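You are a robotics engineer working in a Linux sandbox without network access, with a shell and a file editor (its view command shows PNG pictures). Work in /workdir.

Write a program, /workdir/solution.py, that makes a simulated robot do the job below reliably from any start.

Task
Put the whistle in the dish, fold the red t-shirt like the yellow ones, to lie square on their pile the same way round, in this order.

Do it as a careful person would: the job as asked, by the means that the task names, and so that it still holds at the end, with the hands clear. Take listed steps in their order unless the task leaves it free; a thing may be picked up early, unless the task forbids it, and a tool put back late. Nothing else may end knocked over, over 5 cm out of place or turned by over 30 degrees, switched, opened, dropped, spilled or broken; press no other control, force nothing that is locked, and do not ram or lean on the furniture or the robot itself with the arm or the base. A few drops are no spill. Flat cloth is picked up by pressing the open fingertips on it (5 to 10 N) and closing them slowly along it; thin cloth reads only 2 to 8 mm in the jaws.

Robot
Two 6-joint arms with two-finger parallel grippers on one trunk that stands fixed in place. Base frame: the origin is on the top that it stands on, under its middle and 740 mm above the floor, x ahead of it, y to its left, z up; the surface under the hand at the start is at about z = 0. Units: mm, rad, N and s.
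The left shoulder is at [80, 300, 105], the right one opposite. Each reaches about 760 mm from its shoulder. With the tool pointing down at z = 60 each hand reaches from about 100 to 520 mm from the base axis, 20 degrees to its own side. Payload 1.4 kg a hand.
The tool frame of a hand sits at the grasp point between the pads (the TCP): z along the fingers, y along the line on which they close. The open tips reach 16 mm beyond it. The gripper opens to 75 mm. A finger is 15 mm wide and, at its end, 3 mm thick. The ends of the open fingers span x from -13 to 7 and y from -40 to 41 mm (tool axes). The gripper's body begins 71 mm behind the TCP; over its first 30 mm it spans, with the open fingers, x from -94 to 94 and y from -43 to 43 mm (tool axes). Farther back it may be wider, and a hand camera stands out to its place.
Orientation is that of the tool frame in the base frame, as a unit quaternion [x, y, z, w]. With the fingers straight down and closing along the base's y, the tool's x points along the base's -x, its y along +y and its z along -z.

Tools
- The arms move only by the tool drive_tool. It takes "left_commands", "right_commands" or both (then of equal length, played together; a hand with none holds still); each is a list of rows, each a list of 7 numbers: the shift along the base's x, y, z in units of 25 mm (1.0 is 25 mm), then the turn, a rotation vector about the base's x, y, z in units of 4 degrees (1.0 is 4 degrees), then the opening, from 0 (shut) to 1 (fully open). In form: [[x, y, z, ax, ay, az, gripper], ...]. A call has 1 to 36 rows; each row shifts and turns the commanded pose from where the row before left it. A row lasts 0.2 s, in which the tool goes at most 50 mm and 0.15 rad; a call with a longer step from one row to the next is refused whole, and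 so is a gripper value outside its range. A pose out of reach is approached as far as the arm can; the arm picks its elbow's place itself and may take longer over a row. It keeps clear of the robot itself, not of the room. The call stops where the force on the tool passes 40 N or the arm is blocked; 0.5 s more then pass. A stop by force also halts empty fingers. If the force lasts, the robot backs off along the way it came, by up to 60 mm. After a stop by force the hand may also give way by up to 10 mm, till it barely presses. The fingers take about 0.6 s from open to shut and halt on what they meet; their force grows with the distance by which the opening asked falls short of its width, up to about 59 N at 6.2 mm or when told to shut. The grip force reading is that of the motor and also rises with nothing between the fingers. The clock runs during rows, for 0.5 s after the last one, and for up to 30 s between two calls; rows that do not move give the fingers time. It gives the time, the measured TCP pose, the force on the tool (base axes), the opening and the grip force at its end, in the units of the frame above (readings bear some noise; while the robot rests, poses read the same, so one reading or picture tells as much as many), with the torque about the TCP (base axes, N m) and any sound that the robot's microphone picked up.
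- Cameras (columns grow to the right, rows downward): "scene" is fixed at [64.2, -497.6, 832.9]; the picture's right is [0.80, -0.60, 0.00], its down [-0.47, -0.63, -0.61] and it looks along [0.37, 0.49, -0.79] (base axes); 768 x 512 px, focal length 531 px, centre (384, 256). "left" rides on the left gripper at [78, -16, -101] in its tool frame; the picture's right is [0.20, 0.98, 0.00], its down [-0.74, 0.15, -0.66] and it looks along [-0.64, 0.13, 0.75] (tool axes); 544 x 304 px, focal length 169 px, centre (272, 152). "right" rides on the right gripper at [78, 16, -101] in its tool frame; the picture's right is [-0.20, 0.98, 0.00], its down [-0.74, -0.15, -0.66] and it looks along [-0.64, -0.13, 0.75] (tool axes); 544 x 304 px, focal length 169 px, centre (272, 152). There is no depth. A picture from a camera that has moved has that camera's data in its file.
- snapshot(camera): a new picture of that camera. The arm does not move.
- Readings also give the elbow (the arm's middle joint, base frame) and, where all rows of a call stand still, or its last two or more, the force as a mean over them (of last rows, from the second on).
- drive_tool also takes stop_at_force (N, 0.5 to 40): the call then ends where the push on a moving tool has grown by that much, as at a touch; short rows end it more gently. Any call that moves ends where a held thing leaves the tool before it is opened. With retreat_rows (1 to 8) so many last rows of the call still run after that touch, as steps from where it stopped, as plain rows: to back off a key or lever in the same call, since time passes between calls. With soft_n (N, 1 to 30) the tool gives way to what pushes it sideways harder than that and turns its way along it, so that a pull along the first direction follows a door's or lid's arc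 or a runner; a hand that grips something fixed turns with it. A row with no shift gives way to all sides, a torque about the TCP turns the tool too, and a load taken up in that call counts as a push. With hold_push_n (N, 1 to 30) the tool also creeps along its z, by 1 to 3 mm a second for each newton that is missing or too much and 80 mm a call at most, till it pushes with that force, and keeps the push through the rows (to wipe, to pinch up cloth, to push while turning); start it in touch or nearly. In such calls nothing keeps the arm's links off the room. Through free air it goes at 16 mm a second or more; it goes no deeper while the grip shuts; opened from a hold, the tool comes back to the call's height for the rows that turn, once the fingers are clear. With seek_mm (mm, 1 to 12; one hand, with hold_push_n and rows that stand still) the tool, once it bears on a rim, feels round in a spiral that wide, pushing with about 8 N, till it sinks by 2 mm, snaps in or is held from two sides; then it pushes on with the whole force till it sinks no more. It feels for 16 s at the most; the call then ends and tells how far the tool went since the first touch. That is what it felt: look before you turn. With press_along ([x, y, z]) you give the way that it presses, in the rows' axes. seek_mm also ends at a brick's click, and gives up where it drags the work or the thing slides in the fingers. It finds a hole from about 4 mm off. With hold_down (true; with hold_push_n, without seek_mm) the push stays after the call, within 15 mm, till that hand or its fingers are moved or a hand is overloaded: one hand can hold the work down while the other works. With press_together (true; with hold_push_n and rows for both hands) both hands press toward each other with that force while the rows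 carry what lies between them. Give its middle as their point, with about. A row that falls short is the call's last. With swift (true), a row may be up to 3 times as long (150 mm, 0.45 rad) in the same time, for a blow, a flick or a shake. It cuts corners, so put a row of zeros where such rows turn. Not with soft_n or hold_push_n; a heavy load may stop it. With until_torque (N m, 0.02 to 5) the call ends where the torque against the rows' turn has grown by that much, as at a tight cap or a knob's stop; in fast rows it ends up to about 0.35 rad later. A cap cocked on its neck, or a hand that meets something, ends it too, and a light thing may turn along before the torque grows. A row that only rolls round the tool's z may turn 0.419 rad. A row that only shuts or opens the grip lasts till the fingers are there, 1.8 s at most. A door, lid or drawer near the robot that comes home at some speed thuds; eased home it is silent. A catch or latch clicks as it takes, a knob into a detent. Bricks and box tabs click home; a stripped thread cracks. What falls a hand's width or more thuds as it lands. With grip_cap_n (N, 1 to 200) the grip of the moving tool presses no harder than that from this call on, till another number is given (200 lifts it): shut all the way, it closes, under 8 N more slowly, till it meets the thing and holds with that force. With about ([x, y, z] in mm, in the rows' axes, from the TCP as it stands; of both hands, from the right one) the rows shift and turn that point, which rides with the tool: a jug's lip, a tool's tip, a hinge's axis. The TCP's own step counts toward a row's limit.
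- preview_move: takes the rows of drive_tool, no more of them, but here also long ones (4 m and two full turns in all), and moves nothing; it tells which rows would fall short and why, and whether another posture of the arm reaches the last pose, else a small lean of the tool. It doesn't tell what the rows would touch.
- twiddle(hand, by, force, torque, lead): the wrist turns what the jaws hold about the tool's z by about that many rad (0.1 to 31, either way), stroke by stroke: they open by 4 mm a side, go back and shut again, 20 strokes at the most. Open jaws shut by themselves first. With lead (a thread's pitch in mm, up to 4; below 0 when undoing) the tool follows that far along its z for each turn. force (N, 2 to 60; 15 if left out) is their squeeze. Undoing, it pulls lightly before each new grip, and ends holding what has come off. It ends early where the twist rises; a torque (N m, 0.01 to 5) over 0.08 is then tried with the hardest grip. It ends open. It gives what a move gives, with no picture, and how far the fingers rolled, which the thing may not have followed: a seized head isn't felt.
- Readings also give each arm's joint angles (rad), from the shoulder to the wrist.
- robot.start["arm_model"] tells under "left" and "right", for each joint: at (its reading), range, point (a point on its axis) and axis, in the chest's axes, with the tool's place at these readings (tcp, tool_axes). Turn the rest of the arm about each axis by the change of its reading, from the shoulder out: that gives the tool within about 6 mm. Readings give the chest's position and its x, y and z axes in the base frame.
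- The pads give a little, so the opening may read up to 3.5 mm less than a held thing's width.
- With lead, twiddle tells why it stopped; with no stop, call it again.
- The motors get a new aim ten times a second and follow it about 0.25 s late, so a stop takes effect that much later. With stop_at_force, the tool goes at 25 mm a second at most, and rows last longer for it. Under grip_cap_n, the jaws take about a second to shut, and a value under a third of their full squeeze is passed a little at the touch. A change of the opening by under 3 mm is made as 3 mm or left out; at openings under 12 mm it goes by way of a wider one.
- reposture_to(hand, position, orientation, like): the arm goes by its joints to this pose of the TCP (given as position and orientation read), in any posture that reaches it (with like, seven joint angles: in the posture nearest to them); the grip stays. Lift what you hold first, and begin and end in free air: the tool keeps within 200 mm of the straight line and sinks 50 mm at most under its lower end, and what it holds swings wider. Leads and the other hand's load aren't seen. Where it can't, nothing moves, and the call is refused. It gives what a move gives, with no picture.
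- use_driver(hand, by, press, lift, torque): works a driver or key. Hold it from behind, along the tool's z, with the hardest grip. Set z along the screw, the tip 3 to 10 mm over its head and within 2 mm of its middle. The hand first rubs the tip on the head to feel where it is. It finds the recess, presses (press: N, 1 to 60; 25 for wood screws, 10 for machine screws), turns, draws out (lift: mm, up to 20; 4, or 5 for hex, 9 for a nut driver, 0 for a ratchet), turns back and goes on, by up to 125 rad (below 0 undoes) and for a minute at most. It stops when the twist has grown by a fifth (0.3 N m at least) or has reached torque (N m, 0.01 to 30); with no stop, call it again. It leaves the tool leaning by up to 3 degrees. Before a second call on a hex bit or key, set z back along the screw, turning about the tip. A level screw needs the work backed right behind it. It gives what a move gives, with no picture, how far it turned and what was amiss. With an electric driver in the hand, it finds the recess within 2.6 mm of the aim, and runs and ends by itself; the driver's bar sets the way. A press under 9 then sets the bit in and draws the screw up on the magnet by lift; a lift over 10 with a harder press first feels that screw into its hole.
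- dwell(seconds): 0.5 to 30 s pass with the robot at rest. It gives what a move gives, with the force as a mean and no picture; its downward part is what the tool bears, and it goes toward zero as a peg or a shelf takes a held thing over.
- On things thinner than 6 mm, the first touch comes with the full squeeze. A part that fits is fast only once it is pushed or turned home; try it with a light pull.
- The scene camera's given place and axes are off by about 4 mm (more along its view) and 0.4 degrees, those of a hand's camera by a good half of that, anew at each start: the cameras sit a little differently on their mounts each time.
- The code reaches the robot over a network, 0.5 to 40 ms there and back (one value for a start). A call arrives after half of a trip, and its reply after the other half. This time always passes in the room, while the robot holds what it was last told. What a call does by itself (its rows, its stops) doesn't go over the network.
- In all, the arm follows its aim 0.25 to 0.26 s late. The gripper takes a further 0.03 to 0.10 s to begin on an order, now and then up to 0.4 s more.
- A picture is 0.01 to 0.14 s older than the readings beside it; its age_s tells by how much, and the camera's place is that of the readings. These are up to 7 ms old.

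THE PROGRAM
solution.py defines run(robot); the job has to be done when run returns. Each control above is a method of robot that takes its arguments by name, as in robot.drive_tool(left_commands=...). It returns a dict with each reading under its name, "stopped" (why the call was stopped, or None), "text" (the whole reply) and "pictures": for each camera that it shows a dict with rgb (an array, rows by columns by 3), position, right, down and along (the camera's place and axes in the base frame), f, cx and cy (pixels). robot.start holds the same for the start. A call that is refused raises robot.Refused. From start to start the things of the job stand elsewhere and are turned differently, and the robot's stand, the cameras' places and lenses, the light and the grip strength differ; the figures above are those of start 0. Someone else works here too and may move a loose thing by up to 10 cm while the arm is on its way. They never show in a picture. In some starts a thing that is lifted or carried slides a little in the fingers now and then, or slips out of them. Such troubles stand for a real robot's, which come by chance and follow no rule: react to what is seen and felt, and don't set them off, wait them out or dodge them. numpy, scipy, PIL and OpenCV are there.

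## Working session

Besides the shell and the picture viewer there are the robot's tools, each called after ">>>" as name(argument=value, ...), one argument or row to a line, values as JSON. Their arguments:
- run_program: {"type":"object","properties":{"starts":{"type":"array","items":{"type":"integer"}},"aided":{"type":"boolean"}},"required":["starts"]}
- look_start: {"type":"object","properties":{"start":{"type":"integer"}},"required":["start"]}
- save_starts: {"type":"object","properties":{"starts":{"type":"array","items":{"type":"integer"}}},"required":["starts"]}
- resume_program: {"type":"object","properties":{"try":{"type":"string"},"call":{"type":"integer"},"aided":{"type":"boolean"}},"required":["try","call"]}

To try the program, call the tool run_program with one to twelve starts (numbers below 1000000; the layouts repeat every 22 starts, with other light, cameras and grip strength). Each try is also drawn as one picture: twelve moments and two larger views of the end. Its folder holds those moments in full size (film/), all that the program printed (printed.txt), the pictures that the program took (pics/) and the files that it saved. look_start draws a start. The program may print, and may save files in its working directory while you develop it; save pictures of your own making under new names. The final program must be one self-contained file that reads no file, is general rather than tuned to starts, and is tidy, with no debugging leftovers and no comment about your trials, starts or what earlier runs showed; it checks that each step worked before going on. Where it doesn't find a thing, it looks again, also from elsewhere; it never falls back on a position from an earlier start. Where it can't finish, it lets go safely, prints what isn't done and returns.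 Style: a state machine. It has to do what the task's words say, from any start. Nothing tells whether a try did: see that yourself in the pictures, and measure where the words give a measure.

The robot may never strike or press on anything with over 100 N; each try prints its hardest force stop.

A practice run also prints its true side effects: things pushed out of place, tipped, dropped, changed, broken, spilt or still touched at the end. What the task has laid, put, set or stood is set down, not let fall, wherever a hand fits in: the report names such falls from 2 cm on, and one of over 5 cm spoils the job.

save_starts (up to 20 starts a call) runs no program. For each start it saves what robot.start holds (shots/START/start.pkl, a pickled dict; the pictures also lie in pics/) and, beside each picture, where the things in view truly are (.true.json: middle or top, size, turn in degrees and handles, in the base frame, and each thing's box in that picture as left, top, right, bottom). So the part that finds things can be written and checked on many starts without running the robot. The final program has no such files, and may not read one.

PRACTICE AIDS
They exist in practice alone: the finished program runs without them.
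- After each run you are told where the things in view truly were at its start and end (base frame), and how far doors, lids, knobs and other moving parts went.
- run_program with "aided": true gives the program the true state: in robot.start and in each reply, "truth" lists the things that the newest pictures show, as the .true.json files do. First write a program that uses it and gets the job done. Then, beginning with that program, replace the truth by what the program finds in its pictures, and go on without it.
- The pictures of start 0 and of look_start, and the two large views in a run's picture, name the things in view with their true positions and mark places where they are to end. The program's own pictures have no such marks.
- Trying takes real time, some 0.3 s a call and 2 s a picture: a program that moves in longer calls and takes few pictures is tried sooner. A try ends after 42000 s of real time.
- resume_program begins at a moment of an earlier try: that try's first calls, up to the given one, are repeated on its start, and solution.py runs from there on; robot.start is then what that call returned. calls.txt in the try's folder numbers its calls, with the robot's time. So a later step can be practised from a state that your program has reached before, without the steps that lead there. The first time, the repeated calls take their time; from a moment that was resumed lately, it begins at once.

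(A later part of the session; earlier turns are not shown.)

```bash
cd /workdir && cat src/vision.py src/things.py
```

```text
class Grid:
    """Square cells over a part of the table; the first index runs along x, the second along y."""

    def __init__(self, low, high, cell):
        self.low, self.cell = at_height(low, 0), cell
        steps = [np.arange(a, b, cell) for a, b in zip(low[:2], high[:2])]
        self.points = np.stack(np.meshgrid(*steps, [0.0], indexing="ij"), axis=-1)[:, :, 0]

    def sample(self, image, points, order=0):
        index = np.moveaxis((points - self.low)[..., :2], -1, 0) / self.cell
        return ndimage.map_coordinates(image.astype(np.float32), index, order=order, mode="nearest")

    def depth(self, mask):
        """Distance to the outline of the mask: above zero inside it, below zero outside."""
        inside, outside = (cv2.distanceTransform(np.uint8(m), cv2.DIST_L2, 5) for m in (mask, ~mask))
        return np.where(mask, inside - 0.5, 0.5 - outside) * self.cell

    def disc(self, radius):
        size = 2 * int(radius / self.cell + 0.5) + 1
        return cv2.getStructuringElement(cv2.MORPH_ELLIPSE, (size, size))

    def opened(self, mask, radius):
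        return cv2.morphologyEx(np.uint8(mask), cv2.MORPH_OPEN, self.disc(radius)) > 0

    def closed(self, mask, radius):
        return cv2.morphologyEx(np.uint8(mask), cv2.MORPH_CLOSE, self.disc(radius)) > 0

    def grown(self, mask, radius):
        return cv2.dilate(np.uint8(mask), self.disc(radius)) > 0

    def rectangle(self, mask):
        """The tightest rectangle round a mask, with the bearing of its long side."""
        centre, size, angle = cv2.minAreaRect(np.float32(self.points[mask][:, :2]))
        angle = np.radians(angle) + (np.pi / 2 if size[0] < size[1] else 0)
        return Block(at_height(centre, 0), wrap(angle, np.pi), (vec(max(size), min(size)) + self.cell) / 2, 0.0)

    def hull(self, mask):
        cells = np.int32(np.argwhere(mask)[:, ::-1])
        return cv2.fillConvexPoly(np.zeros(mask.shape, np.uint8), cv2.convexHull(cells), 1) > 0


TABLE = Grid((40, -800), (680, 500), 2.5)


def blobs(mask):
    """The connected parts of a mask, largest first."""
    labels, count = ndimage.label(mask)
    sizes = np.bincount(labels.ravel())[1:]
    return [labels == k + 1 for k in np.argsort(-sizes)[:min(count, 8)]]


class Picture:
    """A camera picture, with the robot's own parts blanked out."""

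    def __init__(self, data, balls, radii, gripper=None):
        self.rgb = np.float32(data["rgb"])
        self.position = np.array(data["position"], float)
        self.axes = np.array([data["right"], data["down"], data["along"]], float)
        self.focal, self.centre = data["f"], vec(data["cx"], data["cy"]) - 0.5
        self.neutral, self.trust = np.zeros(3), 1.0
        self.clear = np.full(self.rgb.shape[:2], 255, np.uint8)
        for pixel, depth, radius in zip(*self.project(balls), radii):
            if depth > radius + 20:
                stretch = np.hypot(1, norm(pixel - self.centre) / self.focal)
                cv2.circle(self.clear, np.int32(pixel).tolist(), int((radius + 8) * self.focal / depth * stretch), 0, -1)
        if gripper is not None:
            hull = cv2.convexHull(np.int32(self.project(gripper)[0]))
            cv2.fillConvexPoly(self.clear, hull, 0)
            cv2.polylines(self.clear, [hull], True, 0, 9)

    def project(self, points):
        local = (points - self.position) @ self.axes.T
        return self.centre + self.focal * local[..., :2] / np.maximum(local[..., 2:], 1), local[..., 2]

    def flatten(self, grid, z):
        """Logarithms of the colours seen on the level z, against the table top's own, and how well
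        each cell is seen (0: not at all)."""
        points = grid.points + z * UP
        pixels, depth = self.project(points)
        pixels = np.float32(np.clip(pixels, -9, 9999))
        colours = cv2.remap(self.rgb, pixels, None, cv2.INTER_LINEAR, borderMode=cv2.BORDER_REPLICATE)
        seen = (cv2.remap(self.clear, pixels, None, cv2.INTER_LINEAR) == 255) & (depth > 1)
        distance = norm(points - self.position)
        steepness = (self.position[2] - z) / distance
        quality = seen * (steepness > 0.35) * steepness ** 2 * self.focal / distance
        return np.log(colours + 8) - self.neutral, self.trust * quality

    def table_colour(self):
        """The commonest grey on the table, or None where too little of it shows."""
        colours, quality = self.flatten(TABLE, 0)
        colours = colours[(quality > 0) & (np.abs(TABLE.points[..., 0] - 305) < 195)]
        colours = colours[np.abs(np.diff(colours)).max(axis=1) < 0.25]
        return np.median(colours, axis=0) if len(colours) > 500 else None


class View:
    """What pictures show on one level, sorted by colour; each cell comes from those that see it best."""

    def __init__(self, pictures, z, grid=TABLE):
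        self.grid = grid
        colours, quality = (np.array(a) for a in zip(*(picture.flatten(grid, z) for picture in pictures)))
        weights = quality[..., None] ** 3
        colours = (colours * weights).sum(axis=0) / (weights.sum(axis=0) + 1e-12)
        self.quality = quality.max(axis=0)
        self.seen = self.quality > 0
        self.light = colours.mean(axis=-1)
        red_green, green_blue = colours[..., 0] - colours[..., 1], colours[..., 1] - colours[..., 2]
        grey = (np.abs(red_green) < 0.22) & (np.abs(green_blue) < 0.22)
        self.red = self.seen & (red_green - green_blue > 0.35) & (red_green > 0.45)
        self.yellow = self.seen & (green_blue - red_green > 0.25) & (green_blue > 0.45)
        self.warmth = self.seen * np.minimum(red_green + green_blue, 4 * np.minimum(red_green, green_blue + 0.05))
        self.whiteness = self.seen * (self.light - np.abs(red_green) / 2 - np.abs(green_blue))
        self.bare = self.seen & grey & (np.abs(self.light) < 0.4)

    def grain(self):
        """The fine pattern of the bare table top, and where that shows."""
        bare = np.float32(~self.grid.grown(~self.bare, 8))
        fine, coarse = (cv2.GaussianBlur(np.float32(self.light) * bare, (0, 0), s)
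                        / (cv2.GaussianBlur(bare, (0, 0), s) + 1e-6) for s in (1.2, 7))
        return np.clip(fine - coarse, -0.05, 0.05) * bare, bare


class Eyes:
    """Takes pictures, and finds where a hand camera truly is from the pattern of the table top."""

    POLE = np.outer(np.arange(30, 900, 25), UP)
    POLE_RADII = np.where(POLE[:, 2] < 130, 45, 18)
    ARM_RADII = np.maximum(Kinematics.RADII, 38)

    def __init__(self, arms):
        self.arms = arms
        self.neutral = {}
        self.grain, self.weight = np.zeros((2,) + TABLE.points.shape[:2], np.float32)
        self.errors = {h: [] for h in HANDS}

    def picture(self, camera):
        data = self.arms.robot.snapshot(camera=camera)["pictures"][camera]
        balls = [self.arms.kin[h].balls(self.arms.joints(h))[:12 if h == camera else None] for h in HANDS]
        radii = [self.ARM_RADII[:len(b)] for b in balls]
        picture = Picture(data, np.vstack(balls + [self.POLE]), np.concatenate(radii + [self.POLE_RADII]),
                          self.gripper_hull(camera) if camera in HANDS else None)
        if self.neutral.get(camera) is None:
            self.neutral[camera] = picture.table_colour()
        if self.neutral[camera] is not None:
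            picture.neutral = self.neutral[camera]
        if camera in HANDS:
            tcp, axes = self.arms.pose(camera).position, picture.axes
            local = axes @ (tcp - picture.position)
            if self.register(picture):
                self.errors[camera].append((tcp, picture.position + local @ picture.axes - tcp,
                                            turn_between(axes.T, picture.axes.T)))
            else:
                picture.trust = 0.3
                picture.position = picture.position + self.error(camera, tcp)
        return picture

    def misreading(self, hand, point):
        """The shift and the turn by which a hand near this point truly differs from how it is read."""
        if not self.errors[hand]:
            return np.zeros((2, 3))
        known = np.array(self.errors[hand])
        return np.average(known[:, 1:], axis=0, weights=1 / (norm(known[:, 0] - point) ** 2 + 30 ** 2) ** 2)

    def error(self, hand, point):
        return self.misreading(hand, point)[0] * vec(1, 1, 0)

    def gripper_hull(self, hand):
        pose, half = self.arms.pose(hand), self.arms.width(hand) / 2
        outline = ((5, half + 3, 12), (-14, half + 3, 16), (-2, half + 22, -62), (-80, half + 30, -55),
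                   (-10, 62, -75), (-10, 55, -105), (-80, 55, -130))
        return pose.position + np.array([(x, side * y, z) for side in (-1, 1) for x, y, z in outline]) @ pose.axes.T

    def learn(self, picture):
        """Add the table's pattern from a picture of known pose, where none is known yet."""
        pattern, bare = View([picture], 0).grain()
        new = (bare > 0) & (self.weight == 0) & (picture.trust == 1)
        self.grain[new], self.weight[new] = pattern[new], 1

    def matches(self, picture, reach):
        """Points of the table as the picture places them, and where their pattern truly lies."""
        pattern, bare = View([picture], 0).grain()
        padded, side, pairs = np.pad(self.grain, reach), 12, []
        for i in range(side, len(bare) - side, 7):
            for j in range(side, len(bare[0]) - side, 7):
                patch = np.s_[i - side:i + side, j - side:j + side]
                if bare[patch].mean() > 0.7 and self.weight[patch].mean() > 0.6:
                    window = padded[i - side:i + side + 2 * reach, j - side:j + side + 2 * reach]
                    _, score, _, at = cv2.minMaxLoc(cv2.matchTemplate(window, pattern[patch], cv2.TM_CCOEFF_NORMED))
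                    if score > 0.45:
                        pairs.append(TABLE.points[i, j] + np.outer((0, TABLE.cell), vec(at[1] - reach, at[0] - reach, 0)))
        return np.swapaxes(np.reshape(pairs, (-1, 2, 3)), 0, 1)

    def register(self, picture):
        """Correct the picture's pose; tells whether that worked."""
        position, axes, change = picture.position, picture.axes, np.zeros(6)

        def pose(change):
            return position + 9 * change[:3], axes @ turn(0.06 * change[3:]).T

        def misses(change):
            place, turned = pose(change)
            world = rays @ turned
            return (place - world * place[2] / world[:, 2:] - true)[:, :2]

        def residuals(change, spread):
            miss = misses(change)
            return np.append(miss / np.hypot(spread, norm(miss))[:, None], change / 2)

        for reach, spreads in ((24, (25, 10, 5)), (8, (5, 3)), (4, (3,))):
            seen, true = self.matches(picture, reach)
            if len(seen) < 12:
                break
            rays = (seen - picture.position) @ picture.axes.T
            for spread in spreads:
                change = optimize.least_squares(residuals, change, args=(spread,), max_nfev=30).x
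            picture.position, picture.axes = pose(change)
        else:
            if (norm(misses(change)) < 3).sum() > max(10, 0.6 * len(seen)) and np.abs(change).max() < 4:
                return True
        picture.position, picture.axes = position, axes
        return False


WHISTLE_HALF, DISH_HALF, PILE_HALF = vec(27, 11), vec(51, 36), vec(108, 88)
WHISTLE_TOP, DISH_TOP, PILE_TOP = 22.0, 18.0, 50.0
FOLDED_HALF = vec(114, 94)


def find_box(strength, seen, levels, half, limit):
    """The patch that stands out in strength and comes nearest to a rectangle of this size, or None."""
    best, area = None, 4 * half.prod() / TABLE.cell ** 2
    for level in levels:
        labels, _ = ndimage.label(strength > level, np.ones((3, 3)))
        sizes = np.bincount(labels.ravel())
        for label in np.flatnonzero((sizes > 0.3 * area) & (sizes < 2 * area)):
            patch = labels == label
            box, hull = TABLE.rectangle(patch), TABLE.hull(patch)
            around = TABLE.grown(hull, 12) & ~TABLE.grown(hull, 5)
            misfit = (np.abs(box.half - half).sum() + 30 * max(0.85 - hull.sum() * TABLE.cell ** 2 / (4 * box.half.prod()), 0)
                      + 25 * (strength[around] > level - 0.08).mean() + 25 * max(0.8 - seen[around].mean(), 0))
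            if misfit < limit:
                best, limit = box, misfit
    return best


def find_whistle(pictures, area):
    view = View(pictures, WHISTLE_TOP / 2)
    cloth = TABLE.grown(TABLE.opened(view.red | view.yellow, 20), 12)
    strength = np.where(area & view.seen & ~cloth, view.warmth, 9)
    box = find_box(strength, view.seen, np.arange(0.25, 1.3, 0.1), WHISTLE_HALF, 17)
    return box and box._replace(top=WHISTLE_TOP)


def find_dish(pictures, area):
    view = View(pictures, DISH_TOP - 2)
    cloth = TABLE.closed(TABLE.opened(view.red | view.yellow, 15), 60)
    box = find_box(view.whiteness * (area & ~cloth), view.seen, np.arange(0.08, 0.6, 0.05), DISH_HALF, 11)
    return box and box._replace(top=DISH_TOP)


def footprint(pictures, colour, levels, area):
    """The rectangle that a thick flat thing of this colour covers on all of the levels, or None."""
    parts = [blobs(TABLE.closed(TABLE.opened(getattr(View(pictures, z), colour) & area, 4), 15)) for z in levels]
    common = all(parts) and np.all([TABLE.hull(part[0]) for part in parts], axis=0)
    return TABLE.rectangle(common) if np.any(common) else None


def find_pile(pictures, area):
    """The yellow pile, with its yaw pointing from the collar to the fold, or None."""
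    box = footprint(pictures, "yellow", (PILE_TOP - 4, 14), area)
    if box is None or np.abs(box.half - PILE_HALF).max() > 14:
        return None
    view = View(pictures, PILE_TOP - 4)
    printed = box.local(TABLE.points[box.holds(TABLE.points, -20) & view.seen & ~view.yellow])[:, 0]
    return box._replace(yaw=wrap(box.yaw + np.pi * (printed.mean() < 0)), top=PILE_TOP) if len(printed) else None


def front_edge(pictures):
    """How far ahead the table top reaches."""
    bare = blobs(TABLE.opened(View(pictures, 0).bare, 8))
    return np.percentile(TABLE.points[bare[0]][:, 0], 99.5) + 12
```

```bash
cd /workdir && cat src/shirt.py && sed -n 1,200p src/job.py
```

```text
class Cloth:
    """The red shirt as it lies on the table."""

    def __init__(self, view):
        parts = blobs(TABLE.closed(TABLE.opened(view.red, 3), 5))
        if not parts or parts[0].sum() * TABLE.cell ** 2 < 8000:
            raise Stuck("the red shirt is not in sight")
        near = TABLE.grown(parts[0], 30)
        red = np.any([part for part in parts if (part & near).any()], axis=0)
        white = (view.whiteness > 0.2) & TABLE.closed(red, 75)
        self.mask = ndimage.binary_fill_holes(TABLE.closed(red | white, 5))
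        self.print = TABLE.opened(self.mask & ~red & (view.light > np.median(view.light[red]) + 0.45), 3)
        self.points = TABLE.points[self.mask]
        self.centre = self.points.mean(axis=0)
        self.area = len(self.points) * TABLE.cell ** 2
        self.face_up = self.print.sum() * TABLE.cell ** 2 > 250
        self.depth = cv2.GaussianBlur(TABLE.depth(self.mask), (0, 0), 1.5)
        slope = -np.stack(np.gradient(self.depth), axis=-1)
        self.normals = slope / (norm(slope)[..., None] + 1e-6)
        rim = TABLE.grown(self.mask, 8) & ~self.mask
        self.hidden = (rim & ~view.seen).sum() / rim.sum()

    def extreme(self, outward, near=None, radius=50):
        """The cloth's farthest point in a direction, or the farthest one near a given point."""
        points = self.points
        if near is not None:
            distances = norm(points - near)
            points = points[distances < max(radius, distances.min() + 15)]
        reach = points @ outward
        return points[reach > reach.max() - 3].mean(axis=0)

    def nearest_edge(self, point):
        rim = TABLE.points[np.abs(self.depth) < TABLE.cell]
        return rim[norm(rim - point).argmin()]

    def inward(self, point):
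        return unit(self.points[norm(self.points - point) < 60].mean(axis=0) - point)

    def inside_corner(self, end, side, from_end, from_side):
        """The point so far inside the cloth from the edges that face these two directions."""
        reach, offset = self.points @ end, self.points @ side
        across = offset[np.abs(reach - reach.max() + 50) < 10].max() - from_side
        return across * side + (reach[np.abs(offset - across - 5) < 5].max() - from_end) * end

    def collar(self, box):
        """The point midway between the collar's tips, at the rear end of the folded shirt's rectangle."""
        tips = [self.extreme(-heading(box.yaw), box.centre + turn(box.yaw * UP) @ vec(-box.half[0], side, 0), 40)
                for side in (-56, 56)]
        middle = box.local(sum(tips) / 2)
        return box.centre + turn(box.yaw * UP) @ vec(middle[0], np.clip(middle[1], -10, 10), 0)

    def ends(self):
        """The two points that lie farthest apart, the left one first."""
        ways = heading(np.radians(np.arange(0, 180, 5)))
        way = ways[np.ptp(self.points @ ways.T, axis=0).argmax()]
        return self.extreme(way), self.extreme(-way)

    def box(self, yaw):
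        """The rectangle that the cloth's straight edges follow, with its yaw nearest to the given one."""
        yaw += wrap(TABLE.rectangle(TABLE.opened(self.mask, 25)).yaw - yaw, np.pi / 2)
        local = self.points @ turn(yaw * UP)
        sides = np.zeros((2, 3))
        for k in (0, 1):
            lanes = [local[np.abs(local[:, 1 - k] - at) < 4, k] for at in np.percentile(local[:, 1 - k], range(10, 91, 8))]
            sides[:, k] = np.median([(lane.min() - 0.5, lane.max() + 0.5) for lane in lanes if len(lane)], axis=0)
        return Block(turn(yaw * UP) @ sides.mean(axis=0), yaw, (sides[1] - sides[0])[:2] / 2, 0.0)

    def excess(self, box):
        """How far the cloth sticks out of a rectangle, along it and across it."""
        return np.abs(box.local(self.points)[:, :2]).max(axis=0) - box.half

    def cover(self, box):
        """The share of a rectangle that the cloth covers."""
        return self.mask[box.holds(TABLE.points)].mean()


def trace(corners, step):
    """Evenly spaced points round a counter-clockwise polygon, and the outward normals there."""
    points, normals = [], []
    for a, b in zip(corners, np.roll(corners, -1, axis=0)):
        count = max(round(norm(b - a) / step), 1)
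        points += [a + (b - a) * (k + 0.5) / count for k in range(count)]
        normals += [np.cross(unit(b - a), UP)] * count
    return np.array(points), np.array(normals)


class Shape:
    """The outline of the shirt when it has been laid out in a certain way (x ahead, y to the left).

    The edge nearer than x = loose is the one that the hands let go of, and may lie anyhow."""

    def __init__(self, name, corners, loose, give):
        self.name, self.loose, self.give = name, loose, give
        self.corners = np.array(corners, float) @ np.eye(2, 3)
        outline, normals = trace(self.corners, 12)
        firm = outline[:, 0] > loose
        self.outline, self.normals = outline[firm], normals[firm]
        self.middle = outline.mean(axis=0)
        self.knots = self.middle + np.array([(x, y, 0) for x in range(-180, 181, 120) for y in range(-240, 241, 120)])

    def basis(self, points):
        """The ways in which the shape can be bent, stretched and shifted."""
        bumps = np.exp(-(norm(points[..., None, :] - self.knots) / 130) ** 2)
        return np.concatenate([self.give * bumps, 0.006 * self.give * (points - self.middle)[..., :2],
                               30 + 0 * points[..., :1]], axis=-1)


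SLANT = ((0, 0), (185, 150), (200, 120), (285, 130), (275, 275), (245, 350), (180, 425), (110, 455), (0, 490))
BY_SLEEVES = Shape("by sleeves", ((-15, -235), (15, -240), (75, -205), (85, -158), (335, -150), (335, 150), (85, 158),
                                  (75, 205), (15, 240), (-15, 235)), 0, 8)
HEM_RIGHT = Shape("hem right", SLANT, 5, 14)
HEM_LEFT = Shape("hem left", [(x, -y) for x, y in SLANT[::-1]], 5, 14)
SIDEWAYS = Shape("sideways", ((-115, -395), (-56, -427), (0, -412), (56, -427), (128, -388), (248, -310), (198, -232),
                              (155, -245), (150, 0), (-115, 0)), -70, 8)
SHAPES = (BY_SLEEVES, HEM_RIGHT, HEM_LEFT, SIDEWAYS)


class Fit:
    """A shape, placed and bent so as to follow the cloth's outline."""

    def __init__(self, cloth, shape):
        self.cloth, self.shape = cloth, shape
        _, self.middle, angle = max((self.placing(a) for a in np.radians(np.arange(-30, 31, 5))), key=lambda p: p[0])
        self.rotation = turn(angle * UP)
        basis = shape.basis(shape.outline)
        self.bend = np.zeros((basis.shape[1], 2))
        for spread in (30, 30, 22, 22, 16, 16, 12, 12):
            depth, normals, agree = self.compare()
            weights = agree / (1 + (depth / np.where(depth > 0, 2 * spread, spread)) ** 2) ** 2 / 8 ** 2
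            rows = (basis[:, :, None] * normals[:, None, :]).reshape(len(basis), -1)
            wanted = depth + rows @ self.bend.ravel()
            self.bend = np.linalg.solve((rows.T * weights) @ rows + np.eye(rows.shape[1]),
                                        (rows.T * weights) @ wanted).reshape(-1, 2)
        depth, _, agree = self.compare()
        self.matched = agree * np.exp(-(depth / 9) ** 2)
        region = self.region(self.place(trace(shape.corners, 10)[0]))
        near = ((TABLE.points - self.middle) @ self.rotation + shape.middle)[..., 0] < shape.loose + 20
        self.odd = ((region != cloth.mask) * np.where(near, 0.3, 1)).sum() / region.sum()
        self.score = self.matched.mean() - 2 * self.odd - 0.005 * (self.bend ** 2).sum()

    def placing(self, angle):
        """Where the stiff shape fits best at this angle: how well, the place of its middle, the angle."""
        cloth, shape, cell, half = self.cloth, self.shape, 4 * TABLE.cell, 32
        edge = np.exp(-(cloth.depth / 22) ** 2)[..., None] * cloth.normals
        image = cv2.blur(np.float32(np.dstack([edge, cloth.mask])), (4, 4))[::4, ::4]
        rotation = turn(angle * UP)

        def cells(points):
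            return np.int32(((points - shape.middle) @ rotation.T)[:, :2] / cell + half + 0.5)

        layers = np.zeros((3, 2 * half + 1, 2 * half + 1), np.float32)
        layers[(slice(2), *cells(shape.outline).T)] = (shape.normals @ rotation.T)[:, :2].T
        cv2.fillPoly(layers[2], [cells(shape.corners)[:, ::-1]], 0.2)
        image = np.pad(image, ((half, half), (half, half), (0, 0)))
        _, score, _, at = cv2.minMaxLoc(cv2.matchTemplate(image, np.dstack(layers), cv2.TM_CCORR))
        return score, TABLE.low + cell * vec(at[1], at[0], 0), angle

    def place(self, points):
        """Where points of the shape lie on the table."""
        return (self.middle + (points - self.shape.middle) @ self.rotation.T
                + self.shape.basis(points) @ self.bend @ np.eye(2, 3))

    def region(self, points):
        cells = np.int32((points - TABLE.low)[:, 1::-1] / TABLE.cell + 0.5)
        return cv2.fillPoly(np.zeros(self.cloth.mask.shape, np.uint8), [cells], 1) > 0

    def compare(self):
        """For the shape's outline: how deep in the cloth, the cloth's normal, and how well they agree."""
        points = self.place(self.shape.outline)
        normals = np.stack([TABLE.sample(self.cloth.normals[..., k], points, 1) for k in (0, 1)], axis=-1)
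        cosine = (normals * (self.shape.normals @ self.rotation.T)[:, :2]).sum(axis=-1)
        return TABLE.sample(self.cloth.depth, points, 1), normals, np.clip((cosine - 0.6) / 0.25, 0, 1)


FOLD_U = 87.0

# A way to hang the shirt from two spots and lay it out again. length: between the hands, at most;
# drop: how far it hangs down; flap: what the left hand turns over at the end.
Lay = namedtuple("Lay", "name spots length drop flap", defaults=(0,))


def pair(left, right):
    return {"left": left, "right": right}


def mirrored(point, origin, normal):
    return point - 2 * normal * ((point - origin) @ normal)


class Job:
    """The state machine. Each state is a method that returns the name of the next one."""

    def __init__(self, robot):
        self.robot = robot
        self.arms = Arms(robot)
        self.plan = self.arms.plan
        self.eyes = Eyes(self.arms)
        self.pile = self.dish = self.whistle = self.held = self.cloth = self.fit = self.choice = None
        self.front = 0.0
        self.history = []
        self.failures = 0
        self.whistle_done = self.shirt_done = False

    def run(self):
        state = "survey"
        for _ in range(MAX_STATES):
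            log("STATE", state)
            try:
                state = getattr(self, state)()
            except (Stuck, self.robot.Refused) as trouble:
                log("TROUBLE", trouble, where())
                self.failures += 1
                state = self.recover()
            if state == "done" or self.failures > 10:
                break
        self.let_go()
        with contextlib.suppress(Stuck, self.robot.Refused):
            self.arms.travel({h: self.arms.parked(h) for h in HANDS})
        if not self.whistle_done:
            print("Not done: the whistle is not in the dish.")
        if not self.shirt_done:
            print("Not done: the red t-shirt does not lie neatly folded on the pile.")

    def recover(self):
        if self.held and self.arms.width("left") > 10 and self.failures < 6:
            return "place_whistle"
        self.let_go()
        return "inspect" if self.whistle_done else "find_whistle" if self.pile else "survey"

    # ---- Looking

    def look(self, lookout=0):
        self.arms.travel({h: Pose(*self.arms.kin[h].forward(q), 0.0 if h == "left" and self.held else 0.3)
                          for h, q in LOOKOUTS[lookout].items()})
        pictures = []
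        for camera in ("scene",) + HANDS:
            pictures.append(self.eyes.picture(camera))
            self.eyes.learn(pictures[-1])
        return pictures

    def table(self):
        return TABLE.points[..., 0] < self.front - 12

    def free_table(self):
        """The table beside the pile, as far as the left hand reaches."""
        return self.table() & ~self.pile.holds(TABLE.points, 40) & (norm(TABLE.points - self.plan.kin["left"].base) < 700)

    def around(self, thing):
        return self.free_table() & (norm(TABLE.points - thing.centre) < 190)

    def search(self, find, area, pictures):
        """Find a thing, with more pictures from other places where need be."""
        thing = find(pictures, area) or find(pictures[1:], area)
        for lookout in (3, 2, 0):
            if thing is None:
                more = self.look(lookout)
                pictures = pictures + more
                thing = find(pictures, area) or find(more, area) or find(more[1:], area)
        if thing is None:
            raise Stuck("a thing is not in sight")
        return thing

    def keep_off(self):
        self.plan.blocks = [self.pile._replace(half=self.pile.half + 12, top=PILE_TOP + 5), self.dish]

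    def left_limit(self):
        """How far to the left the shirt may be spread."""
        return min(self.pile.corners()[:, 1].min() - 45, self.dish.corners()[:, 1].min() - 25, 60)

    def survey(self):
        self.eyes.learn(self.eyes.picture("scene"))
        pictures = self.look(0) + self.look(1)
        self.front = front_edge(pictures)
        self.pile = self.search(find_pile, self.table(), pictures)
        log("pile", self.pile, "front", self.front, variant(self))
        return "find_whistle"

    # ---- Moving

    def reading(self, hand, point):
        """What the hand's position reads when it truly is at this point."""
        return point - self.eyes.error(hand, point)

    def stop(self, points, azimuths, leans=None, room=0):
        """Poses with the shut fingertips at these points."""
        tips = {h: self.plan.within_reach(h, self.reading(h, p), room) for h, p in points.items()}
        return {h: Pose.from_tip(p, self.plan.easy(h, p, azimuths[h], (leans or {}).get(h, 0)), 0.0) for h, p in tips.items()}

    def rehearse(self, poses):
        """Hover over poses that the hands are to reach later, to see how far off their readings are there."""
        self.arms.hover({h: p._replace(grip=0.3) for h, p in poses.items()}, 45)
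        for hand in poses:
            picture = self.eyes.picture(hand)
            log("  rehearse", hand, picture.trust, self.eyes.error(hand, self.arms.pose(hand).position))

    def lower(self, hands):
        """Bring what these hands hold down to the table, clear of the pile and the dish."""
        start = {h: self.arms.aim[h] for h in hands}
        points = {h: at_height(self.whistle.centre, 6) if self.held else at_height(p.tip, 25) for h, p in start.items()}
        if not self.held:
            shift = Y * max(max(p[1] for p in points.values()) - self.left_limit() + 60, 0)
            points = {h: p - shift for h, p in points.items()}
        azimuths = {h: self.arms.joints(h)[0] - self.arms.joints(h)[5] for h in hands}
        above = {h: at_height(p, max(start[h].tip[2] * 0.8, 100)) for h, p in points.items()}
        self.arms.move(*self.plan.track(start, [self.stop(above, azimuths), self.stop(points, azimuths)]), by_joints=True)

    def let_go(self):
        """Lower what the hands may hold, open them and lift them clear."""
        arms = self.arms
        for hands in (HANDS, ["right"], ["left"]):
            arms.settle(hands)
            holding = [h for h in hands if arms.grip[h] == 0 and arms.width(h) > 1 and arms.aim[h].tip[2] > 75]
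            with contextlib.suppress(Stuck, self.robot.Refused):
                if holding:
                    self.lower(holding)
            busy = [h for h in hands if arms.grip[h] == 0 or arms.aim[h].tip[2] < 65]
            with contextlib.suppress(Stuck, self.robot.Refused):
                if busy:
                    arms.release(busy, 0.45)
        self.held = None

    # ---- The whistle

    def astride(self, point, thing):
        return self.plan.astride("left", point, thing.yaw, self.arms.pose("left").axes, self.held and self.held.axes)

    def close_look(self, find, thing, grip, distance):
        """Hover by a thing with the left hand until its camera shows the thing where it was expected."""
        for _ in range(4):
            point = self.reading("left", thing.centre) + 24 * UP
            axes = self.astride(point, thing)
            self.arms.hover({"left": Pose(point - axes @ vec(18, 0, distance), axes, grip)}, 0, 50)
            area, pictures = self.around(thing), [self.eyes.picture("left")]
            found = find(pictures, area) or find(pictures + [self.eyes.picture("scene")], area)
            log("close", thing, found)
            if found and norm(found.centre - thing.centre) < 25 and abs(wrap(found.yaw - thing.yaw, np.pi)) < 0.35:
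                return found
            before, thing = thing, found or self.search(find, self.free_table(), self.look(1))
            if not found and norm(thing.centre - before.centre) < 12:
                return thing
        raise Stuck("a thing does not stay put")

    def touch_down(self, thing, z, grip):
        """Lower the left hand over a thing to this height, and on until it touches."""
        arms = self.arms
        point = thing.centre - self.eyes.error("left", arms.pose("left").position) + z * UP
        pose = Pose(point, self.astride(point, thing), grip)
        arms.hover({"left": pose}, 42, 50)
        arms.move({"left": pose._replace(position=point + 24 * UP)}, pace=(10, 0.14))
        arms.arrive({"left": arms.aim["left"]})
        arms.move({"left": arms.aim["left"]._replace(position=arms.aim["left"].position - 19 * UP)}, pace=(10, 0.14))
        arms.play([{"left": arms.aim["left"]}] * 7, hold_push_n=3, press_along=[0, 0, -1])
        arms.settle(["left"], 6.0)

    def find_whistle(self):
        pictures = self.look(1)
        self.dish = self.search(find_dish, self.free_table(), pictures)
        self.whistle = self.search(find_whistle, self.free_table(), pictures)
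        self.keep_off()
        log("whistle", self.whistle, "dish", self.dish)
        self.whistle_done = self.dish.holds(self.whistle.centre, -14)
        if not self.whistle_done:
            return "pick_whistle"
        self.failures = 0
        return "done" if self.shirt_done else "inspect"

    def pick_whistle(self):
        arms = self.arms
        self.whistle = self.close_look(find_whistle, self.whistle, 0.65, 95)
        self.touch_down(self.whistle, 16, 0.65)
        arms.move(arms.shifted(["left"], 3 * UP))
        arms.play([{"left": arms.aim["left"]._replace(grip=0.0)}], grip_cap_n=20)
```

```bash
cd /workdir && sed -n 200,611p src/job.py
```

```text
        arms.play([{"left": arms.aim["left"]._replace(grip=0.0)}], grip_cap_n=20)
        if not 10 < arms.width("left") < 30:
            arms.release(["left"], 0.65)
            raise Stuck("the whistle is not in the jaws")
        self.held = arms.pose("left")
        arms.move(arms.shifted(["left"], 35 * UP), pace=(20, 0.14))
        return "place_whistle"

    def place_whistle(self):
        self.dish = self.close_look(find_dish, self.dish, 0.0, 150)
        self.arms.check_hold(["left"])
        self.touch_down(self.dish, self.held.position[2] + 4, 0.0)
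        self.held = None
        self.arms.release(["left"], 0.42)
        return "find_whistle"

    # ---- Spreading the shirt

    def inspect(self):
        """Look at the shirt and choose the next step."""
        last = self.history[-1] if self.history and self.failures < 3 else None
        pictures = self.look(0)
        self.cloth = Cloth(View(pictures, 6))
        for lookout in (1, 2):
            if self.cloth.hidden > (0.02 if last in ("first side", "second side", "half") else 0.08):
                pictures += self.look(lookout)
                self.cloth = Cloth(View(pictures, 6))
        self.pile = find_pile(pictures, self.table()) or self.pile
        self.dish = find_dish(pictures, self.around(self.dish)) or self.dish
        self.keep_off()
        self.fit = max((Fit(self.cloth, shape) for shape in SHAPES), key=lambda fit: fit.score)
        dump(self, pictures)
        if last == "half" and self.pile.holds(self.cloth.centre, 40):
            self.did("stack")
            return "check_pile"
        if last in ("second side", "half") and self.squared(214, 22, 218):
            return "stack"
        if last in ("first side", "second side") and self.squared(425, 30, 203):
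            return "fold_in_half"
        if last == "first side" and self.half_folded():
            return "fold_second_side"
        if len(self.history) >= MAX_ACTIONS:
            return "done"
        for self.choice in self.lays(last):
            if self.can_lay(self.choice):
                return "lay"
        return "drag_out"

    def did(self, name):
        self.history.append(name)
        self.failures = 0
        return "inspect"

    def spot(self, edge, inward=None, depth=27, **how):
        inward = self.cloth.inward(edge) if inward is None else inward
        return Spot.edge(edge + (depth + 4 * (self.failures % 3)) * inward, bearing(inward), **how)

    def corner(self, place, outward):
        """The spot for the cloth's corner near a place of the fitted shape."""
        return self.spot(self.cloth.extreme(self.fit.rotation @ unit((*outward, 0)), self.fit.place(vec(*place, 0))))

    def edge(self, place):
        return self.spot(self.cloth.nearest_edge(self.fit.place(vec(*place, 0))))

    def hem_corner(self):
        """The spot for the far hem corner, taken from the side."""
        return self.spot(self.cloth.nearest_edge(self.fit.place(vec(150, -24, 0))), -self.fit.rotation[:, 0], 24,
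                         play=0.3, tilt=0.08)

    def lays(self, last):
        """Ways to go on from how the shirt lies, the best first."""
        fit, cloth = self.fit, self.cloth
        shape = fit.shape if fit.score > (0.25 if last == "sleeves" else 0.42) and last else None
        twice = self.history[-2:] == [last] * 2
        if shape is SIDEWAYS and cloth.face_up and fit.score > 0.74:
            hem, shoulder = self.hem_corner(), Spot.pinch(fit.place(vec(FOLD_U, -378, 0)), bearing(fit.rotation[:, 0]), 0.3)
            yield Lay("first side", pair(hem, shoulder), (hem.point - shoulder.point) @ fit.rotation[:, 1] + 6, 340, 112)
        if shape is SIDEWAYS and not cloth.face_up and not twice:
            for place in ((82, -412), (110, -397)):
                yield Lay("side", pair(self.corner((150, 0), (1, 1)), self.edge(place)), 385, 350)
        if shape is SIDEWAYS:
            yield Lay("diagonal", pair(self.corner((-125, 0), (-1, 1)), self.corner((248, -310), (1, -0.2))), 480, 295)
        if shape is HEM_LEFT:
            for place in ((268, -295), (255, -325), (240, -355)):
                yield Lay("side", pair(self.corner((0, 0), (-0.3, 1)), self.edge(place)), 390, 345)
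        if shape is BY_SLEEVES:
            yield Lay("diagonal", pair(self.corner((335, 150), (1, 1)), self.corner((0, -238), (-0.2, -1))), 480, 295)
        if last == "ends" or (shape is HEM_RIGHT and last != "sleeves"):
            tips = cloth.extreme(unit((-0.4, 1, 0))), cloth.extreme(unit((1, -0.3 if shape is HEM_RIGHT else 0.25, 0)))
            if norm(tips[0] - tips[1]) > 300:
                yield Lay("sleeves", pair(*map(self.spot, tips)), 480, 355)
        if last == "drag":
            tips = cloth.ends()
            if norm(tips[0] - tips[1]) > (410 if twice else 450):
                yield Lay("ends", pair(*map(self.spot, tips)), 480, 330)

    def lay_ends(self, lay, length):
        """Where the hands come down."""
        y = min(self.left_limit() - 30, -25 if lay.flap else np.inf)
        x = 60 + np.sqrt(max(120 ** 2 - (y - length + 300) ** 2, (88 if lay.flap else 68) ** 2))
        return pair(vec(x - 0.25 * lay.flap, y, 14 + 0.3 * lay.flap), vec(x, y - length, 14))

    def lay_tops(self, lay, ends, x):
        """Where the hands hold the shirt so that it hangs free and straight."""
        return {h: vec(x, p[1], lay.drop + 52 + 0.54 * lay.flap * (h == "left")) for h, p in ends.items()}

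    def plan_grasps(self, spots, *later):
        self.plan.errors.update({h: self.eyes.error(h, s.point) for h, s in spots.items()})
        return self.plan.grasps({h: s._replace(point=self.reading(h, s.point)) for h, s in spots.items()}, *later)

    def plan_lift(self, lay):
        span = lay.spots["left"].point - lay.spots["right"].point
        swing = wrap(np.pi / 2 - bearing(span))
        ends = self.lay_ends(lay, lay.length)
        slack = max(lay.length - norm(span), 0) / 2
        tops = {h: self.lay_tops(lay, ends, 422)[h] + vec(0, sign * slack, 15) for h, sign in pair(-1, 1).items()}
        grasps, cost = self.plan_grasps(lay.spots, tops, swing)
        stops = self.plan.track({h: g.pose for h, g in grasps.items()}, [
            self.stop({h: at_height(lay.spots[h].point * (1 - s) + tops[h] * s, 14 + (tops[h][2] - 14) * rise) for h in HANDS},
                      {h: grasps[h].azimuth + swing * s for h in HANDS})
            for s, rise in ((0.02, 0.1), (0.15, 0.35), (0.35, 0.6), (0.55, 0.8), (0.8, 0.95), (1, 1))])
        return grasps, stops, {h: grasps[h].azimuth + swing for h in HANDS}, cost + self.plan.risk(stops)

    def can_lay(self, lay):
        if any(spot.point[0] > self.front - 20 or self.pile.holds(spot.point, 50) for spot in lay.spots.values()):
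            return False
        try:
            cost = self.plan_lift(lay)[-1]
        except Stuck:
            cost = np.inf
        log("option", lay.name, [s.point.round()[:2] for s in lay.spots.values()], round(cost, 2))
        return cost < 3.5

    def grasp(self, grasps, height=60):
        """Hover, correct the aim by the hands' cameras, make sure that the shirt still lies there, and take it."""
        aimed = {h: self.eyes.error(h, at_height(g.pose.position, 0)) for h, g in grasps.items()}
        self.arms.hover({h: g.pose for h, g in grasps.items()}, height)
        for hand, grasp in grasps.items():
            view = View([self.eyes.picture(hand)], 6)
            near = view.seen & (norm(TABLE.points - grasp.pose.position) < 130) & (np.abs(self.cloth.depth) > 22)
            wrong = near & (view.red != self.cloth.mask) & ~TABLE.grown(self.cloth.print, 15)
            error, twist = self.eyes.misreading(hand, self.arms.pose(hand).position)
            shift = (aimed[hand] - error) * vec(1, 1, 0)
            log("  aim", hand, shift.round(), np.degrees(twist).round(), "wrong", round(wrong.sum() / max(near.sum(), 1), 2), near.sum())
            if wrong.sum() > 0.25 * near.sum() > 50 and not self.failures:
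                raise Stuck("the shirt has moved")
            grasps[hand] = self.plan.corrected(hand, grasp, shift, -twist)
        self.arms.take(grasps)

    def lift(self, stops, pace):
        self.arms.play(self.arms.path(stops[0], by_joints=True), slack=80)
        self.arms.settle(stops[0])
        self.arms.move(*stops[1:], pace=pace, by_joints=True)
        self.arms.check_hold(stops[0])

    def span(self):
        left, right = (self.arms.pose(h).tip for h in HANDS)
        return norm(left + self.eyes.error("left", left) - right - self.eyes.error("right", right))

    def stretch(self, length):
        """Part the hands until the cloth is taut or this long. Returns how far apart they can be."""
        arms = self.arms
        while (before := self.span()) < length - 8:
            step = min((length - before) / 2, 13)
            arms.move({h: arms.aim[h]._replace(position=arms.aim[h].position + sign * step * Y)
                       for h, sign in pair(1, -1).items()})
            pull = (arms.read("right", "force") - arms.read("left", "force"))[1] / 2
            if pull > 8 or self.span() - before < 2 or (pull > 2.4 and self.span() - before < 1.5 * step):
                return self.span() - 8
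        return min(self.span(), length)

    def lay(self):
        """Hang the shirt from two points and draw it toward the robot while it comes down."""
        arms, lay = self.arms, self.choice
        grasps, stops, azimuths, _ = self.plan_lift(lay)
        self.grasp(grasps)
        self.lift(stops, (70, 0.25))
        length = lay.length if lay.flap else self.stretch(lay.length)
        ends = self.lay_ends(lay, length)
        tops = self.lay_tops(lay, ends, ends["right"][0] + lay.drop + 84)
        x = min(self.front + 44, *(self.plan.within_reach(h, p)[0] for h, p in tops.items()))
        tops = self.lay_tops(lay, ends, x)
        log("lay", length, ends, tops)
        stops = [self.stop({h: p + (tops[h] - p) * s for h, p in ends.items()}, azimuths) for s in (1, 0.75, 0.5, 0.25, 0)]
        if lay.flap:
            stops += [self.stop({**ends, "left": ends["left"] + lay.flap * vec(ahead, 0, up)}, azimuths, {"left": 0.8 * ahead * Y})
                      for ahead, up in ((0.4, 0.12), (0.8, -0.05), (1, -0.3))]
        stops = self.plan.track(arms.aim, stops)
        rows = arms.path(stops[0], pace=(48, 0.2), by_joints=True)
        rows += rows[-1:] * 4
        arms.play(rows + arms.through(stops[1:], rows[-1], pace=(55, 0.22), by_joints=True))
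        arms.check_hold(HANDS)
        arms.release(HANDS, brushes={"left": X} if lay.flap else {})
        return self.did(lay.name)

    def drag_spots(self):
        """Where one hand may take the shirt, the best first: a loose end, else anywhere inside its outline."""
        cloth = self.cloth
        beside = self.table() & ~self.pile.holds(TABLE.points, 55) & ~self.dish.holds(TABLE.points, 35)
        if self.failures < 2:
            if not self.history:
                tip = cloth.extreme(Y)
            else:
                tip = cloth.ends()[0] if self.history[-1] == "drag" else cloth.extreme(X)
            if TABLE.sample(beside, tip[None]):
                yield self.spot(tip, play=1.0)
        for area, z in ((beside, 0), (self.pile.holds(TABLE.points, -30), PILE_TOP)):
            depth = np.minimum(cloth.depth, self.front - 35 - TABLE.points[..., 0]) * area
            inner = TABLE.points[depth > np.clip(depth.max() - 5, 15, 28)]
            for k in range(4 if len(inner) else 0):
                way = heading(2.0 * (len(self.history) + self.failures + k))
                yield Spot.pinch(at_height(inner[(inner @ way).argmax()], z))

    def plan_drag(self):
        top = vec(335, self.left_limit() - 90, 555)
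        end = top - vec(5, 520, 531)
        for spot in self.drag_spots():
            up = [at_height(spot.point * (1 - s) + top * s, z + spot.point[2] * (1 - s))
                  for s, z in ((0, 65), (0.1, 205), (0.4, 390), (1, top[2]))]
            try:
                grasps, cost = self.plan_grasps({"right": spot}, {"right": top})
                if cost < 3.5:
                    return grasps, self.plan.track({"right": grasps["right"].pose}, [
                        self.stop({"right": p}, {"right": grasps["right"].azimuth})
                        for p in up + [top + (end - top) * s for s in (0.25, 0.5, 0.75, 1)]])
            except Stuck:
                continue
        raise Stuck("the shirt is out of reach")

    def drag_out(self):
        """Lift the shirt by one point and lay it out in a line, so that a far corner comes to its end."""
        grasps, stops = self.plan_drag()
        self.grasp(grasps, 100)
        self.lift(stops[:4], (90, 0.28))
        self.arms.move(*stops[4:], pace=(65, 0.25), by_joints=True)
        self.arms.check_hold(["right"])
        self.arms.release(["right"], 0.45)
        return self.did("drag")

    # ---- Folding

    def first_fold(self):
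        """A point of the folded edge, the direction across the shirt, and how far in the collar's middle lies."""
        fit = self.fit
        near = [self.cloth.extreme(-fit.rotation[:, 0], fit.place(vec(-FOLD_U, y, 0)), 60) for y in (-340, -50)]
        across = np.cross(unit(near[1] - near[0]), UP)
        return near[0], across, (fit.place(vec(0, -412, 0)) - near[0]) @ across

    def half_folded(self):
        if self.fit.shape is not SIDEWAYS or self.cloth.face_up:
            return False
        edge, across, collar = self.first_fold()
        hem = (self.fit.place(vec(150, 0, 0)) - edge) @ across
        log("first fold: collar", collar, "hem", hem, self.cloth.area)
        return self.fit.score > 0.68 and abs(collar - FOLD_U) < 22 and abs(hem - 150 - FOLD_U) < 35

    def squared(self, length, tolerance, widest):
        """Whether the shirt is a tidy rectangle of this length and of the pile's width."""
        box = self.cloth.box(np.pi / 2)
        log("squared", box, self.cloth.excess(box), self.cloth.cover(box))
        return (abs(2 * box.half[0] - length) < tolerance and 160 < 2 * box.half[1] < widest
                and self.cloth.excess(box).max() < 24 and self.cloth.cover(box) > 0.9)

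    def dragged(self, drag):
        """How far the shirt's trailing end has truly come in a drag by about so much."""
        view, way = View([self.eyes.picture("scene")], 6), unit(drag)
        tail = (np.abs(self.cloth.depth) < 25) & ((TABLE.points - self.cloth.extreme(-way)) @ way < 70)
        misses = Grid((-35, -45), (36, 46), 2.5).points.reshape(-1, 3)
        seen = TABLE.sample(view.seen * np.where(view.red, 1, -1), TABLE.points[tail] + drag + misses[:, None])
        agreement = (seen * np.where(self.cloth.mask[tail], 1, -1)).sum(axis=1) / (np.abs(seen).sum(axis=1) + 200)
        log("dragged", drag, misses[(agreement - norm(misses) / 800).argmax()], agreement.max(), np.abs(seen).mean())
        return drag + misses[(agreement - norm(misses) / 800).argmax()]

    def turn_over(self, spots, goals, drag=0 * X):
        """Carry two spots of an edge in an arc to their goals, like the page of a book; drag the shirt first."""
        onward = unit(sum(goals[h] - s.point for h, s in spots.items()) * vec(1, 1, 0))
        spans = {h: (goals[h] - s.point) @ onward for h, s in spots.items()}

        def stop(grasps, angle, shift):
            share = np.interp(angle, (0.6, 2.6), (0, 1))
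            return self.stop({h: goals[h] + shift - span * onward * (1 + np.cos(angle)) / 2
                              + min(0.45 * span, 150) * np.sin(angle) * UP for h, span in spans.items()},
                             {h: g.azimuth + share * flip_roll(g.bearing, onward) for h, g in grasps.items()},
                             dict.fromkeys(HANDS, 0.85 * share * np.cross(UP, onward)))

        def route(grasps, moved):
            pull, steps = drag + 16 * unit(drag), int(np.ceil(norm(drag) / 45))
            places = [(0.6, min(k / steps, 1) * pull) for k in range(steps + 2)] if steps else [(0.6, drag)]
            places += [(0.6 + (np.pi - 0.6) * s, pull + (moved - pull) * s) for s in np.linspace(0, 1, 9)[1:]]
            return self.plan.track({h: g.pose for h, g in grasps.items()}, [stop(grasps, *place) for place in places])

        later = ({h: p + drag for h, p in goals.items()}, 0.0, onward)
        self.rehearse(route(self.plan_grasps(spots, *later)[0], drag)[-1])
        grasps, cost = self.plan_grasps(spots, *later)
        self.grasp(grasps)
        stops = route(grasps, drag)
        log("turn", [s.point.round() for s in spots.values()], goals, drag, cost, self.plan.risk(stops))
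        poses([{h: g.pose for h, g in grasps.items()}] + stops)
        self.lift(stops[:-8] if drag.any() else stops, (35, 0.2))
        if drag.any():
            stops = route(grasps, self.dragged(drag))
            peek(self)
            self.arms.move(*stops[-8:], pace=(35, 0.2), by_joints=True)
            self.arms.check_hold(HANDS)
        self.arms.arrive(stops[-1])
        peek(self)
        self.arms.release(HANDS, brushes=dict.fromkeys(HANDS, onward))

    def fold_second_side(self):
        edge, across, collar = self.first_fold()
        width = np.clip(2 * collar, 168, 176) + 8
        spots = pair(self.hem_corner(), self.spot(self.cloth.nearest_edge(self.fit.place(vec(236, -291, 0))),
                                                  self.fit.rotation @ heading(np.pi + 0.3), 23, play=0.3, tilt=0.3))
        goals = {h: mirrored(s.point, edge + width * across, across) + 15 * UP for h, s in spots.items()}
        goals["left"] -= 10 * across
        self.turn_over(spots, goals)
        return self.did("second side")

    def fold_in_half(self):
        """Draw the strip to the left by its hem, into the reach of both hands, and lay the hem on the shoulders."""
        box = self.cloth.box(np.pi / 2)
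        along, sides = heading(box.yaw), pair(heading(box.yaw - np.pi / 2), heading(box.yaw + np.pi / 2))
        depth = 26 + 3 * self.failures
        spots = {h: Spot(self.cloth.inside_corner(along, side, depth, 21), bearing(-along - 0.2 * side), 0.25, depth + 21.0, (0.17, 0.08, 0))
                 for h, side in sides.items()}
        goals = {h: box.centre - (box.half[0] - depth - 14) * along + (box.half[1] - SPREAD) * side + 20 * UP for h, side in sides.items()}
        self.turn_over(spots, goals, along * max(min(self.pile.corners()[:, 1].min() - 46, 30) - box.centre[1], 0))
        return self.did("half")

    def collar_miss(self, offset):
        """How far the left tip of the collar lies ahead of its place on the pile, and how far to the left of it."""
        view = View([self.eyes.picture("scene")], self.pile.top + 6)
        view.red &= self.pile.holds(TABLE.points, 60)
        tip = Cloth(view).extreme(heading(self.pile.yaw + np.pi - 0.25))
        return self.pile.local(tip)[:2] - vec(-FOLDED_HALF[0], 56 + offset)

    def stack(self):
        """Lift the folded shirt by its fold, set its collar on that of the pile and lay it down from there."""
        arms, box = self.arms, self.cloth.box(np.pi / 2)
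        pile = self.pile = self.search(find_pile, self.table(), self.look(1))
        along, side, out = heading(box.yaw), heading(box.yaw - np.pi / 2), heading(pile.yaw)
        collar, swing = box.local(self.cloth.collar(box)), wrap(pile.yaw + np.pi - box.yaw)
        edge = pile.centre - FOLDED_HALF[0] * out + 0.3 * collar[1] * np.cross(UP, out) + pile.top * UP
        start, offsets = box.centre + (box.half[0] - DEPTH) * along, pair(66, -66)
        hang = box.half[0] - DEPTH - collar[0]
        spots = {h: Spot(start + offsets[h] * side, box.yaw + np.pi + skew, 0.15, DEPTH + 22.0, (0.28, 0.2))
                 for h, skew in pair(0.36, 0.55).items()}

        def upright(z):
            """The place at this height over the pile that is nearest to its rear edge and within the left hand's reach."""
            tip = self.reading("left", edge + offsets["left"] * np.cross(UP, out) + z * UP)
            return edge + z * UP + out * ((self.plan.within_reach("left", tip - 8 * out, RING) - tip) @ out - 4)

        top, over, touch = start - 0.6 * hang * along + (hang + 90) * UP, upright(hang + 55), upright(hang - 12)
        end = edge + (113 + hang / 2) * out + 20 * UP
        carry = [(start + (top - start) * vec(s * s, s * s, s), 0, s / 2) for s in (0.2, 0.45, 0.7, 1)]
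        carry += [(top + (over - top) * s, min(1.25 * s, 1), 0.5) for s in (0.2, 0.4, 0.6, 0.8)]
        down = [(over, 1, 0.5)] + [(touch + (end - touch) * vec(s, s, s ** 1.25), 1, 0.5 + s / 2) for s in np.linspace(0, 1, 7)]

        def stop(grasps, slant, centre, swung, flipped):
            frame = turn(swing * swung * UP) @ turn(np.pi * flipped * side) @ turn(slant * min(2 * flipped, 1) * UP)
            ridges = {h: heading(g.bearing + np.pi / 2) for h, g in grasps.items()}
            return (self.stop({h: centre + PART * offset * frame @ side for h, offset in offsets.items()},
                              {h: g.azimuth + swing * swung + flip_roll(g.bearing, -along) * flipped for h, g in grasps.items()},
                              dict.fromkeys(HANDS, 1.4 * np.cross(UP, out) * max(flipped - 0.5, 0)), RING),
                    {h: (ridges[h] @ g.pose.axes, frame @ ridges[h]) for h, g in grasps.items()})

        def route(grasps, slant, places, begin=None):
            return self.plan.track(begin or {h: g.pose for h, g in grasps.items()}, *zip(*(stop(grasps, slant, *p) for p in places)))

        later, slant = ({h: down[-1][0] + offset * np.cross(UP, out) for h, offset in offsets.items()}, swing, -along), 0.0
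        self.rehearse(route(self.plan_grasps(spots, *later)[0], slant, carry + down)[-1])
        grasps, cost = self.plan_grasps(spots, *later)
        self.grasp(grasps)
        stops = route(grasps, slant, carry + down)
        log("stack", [s.point.round() for s in spots.values()], hang, pile, down[-1][0], cost, self.plan.risk(stops))
        poses([{h: g.pose for h, g in grasps.items()}] + stops)
        log("off hinge", [[round(np.degrees(np.arccos(np.clip(st[h].axes @ hs[h][0] @ hs[h][1], -1, 1)))) for h in HANDS] for st, (w, hs) in zip(stops, (stop(grasps, slant, *p) for p in carry + down))])
        peek(self)
        for tolerance in (10, 14, np.inf):
            self.lift(stops[:-7], (35, 0.2))
            arms.arrive(stops[-8])
            peek(self)
            arms.move(*stops[-7:], pace=(28, 0.2), by_joints=True)
            arms.check_hold(HANDS)
            arms.arrive(stops[-1])
            peek(self)
            aside = true_aside(self)
            log("collar", slant, aside)
            if abs(aside) < tolerance:
                break
            slant -= np.clip(aside / 190, -0.25, 0.25)
            stops = route(grasps, slant, down[-2:0:-1] + down, arms.aim)
        arms.release(HANDS, brushes=dict.fromkeys(HANDS, out))
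        self.did("stack")
        return "check_pile"

    def check_pile(self):
        pictures = self.look(1) + self.look(3)
        cloth = self.cloth = Cloth(View(pictures, PILE_TOP + 6))
        box = cloth.box(self.pile.yaw)
        misses = np.abs(self.pile.local(box.corners())[:, :2]) - FOLDED_HALF
        log("ON PILE", box, self.pile, misses, cloth.excess(box), cloth.cover(box), cloth.face_up)
        dump(self, pictures, PILE_TOP + 6)
        self.shirt_done = (cloth.face_up and np.abs(misses).max() < 22 and cloth.excess(box).max() < 16
                           and cloth.cover(box) > 0.92)
        if STOP_ON_PILE and not self.shirt_done: return "done"  # DEV
        return "find_whistle" if self.shirt_done else "inspect"


def run(robot):
    Job(Traced(robot)).run()
```

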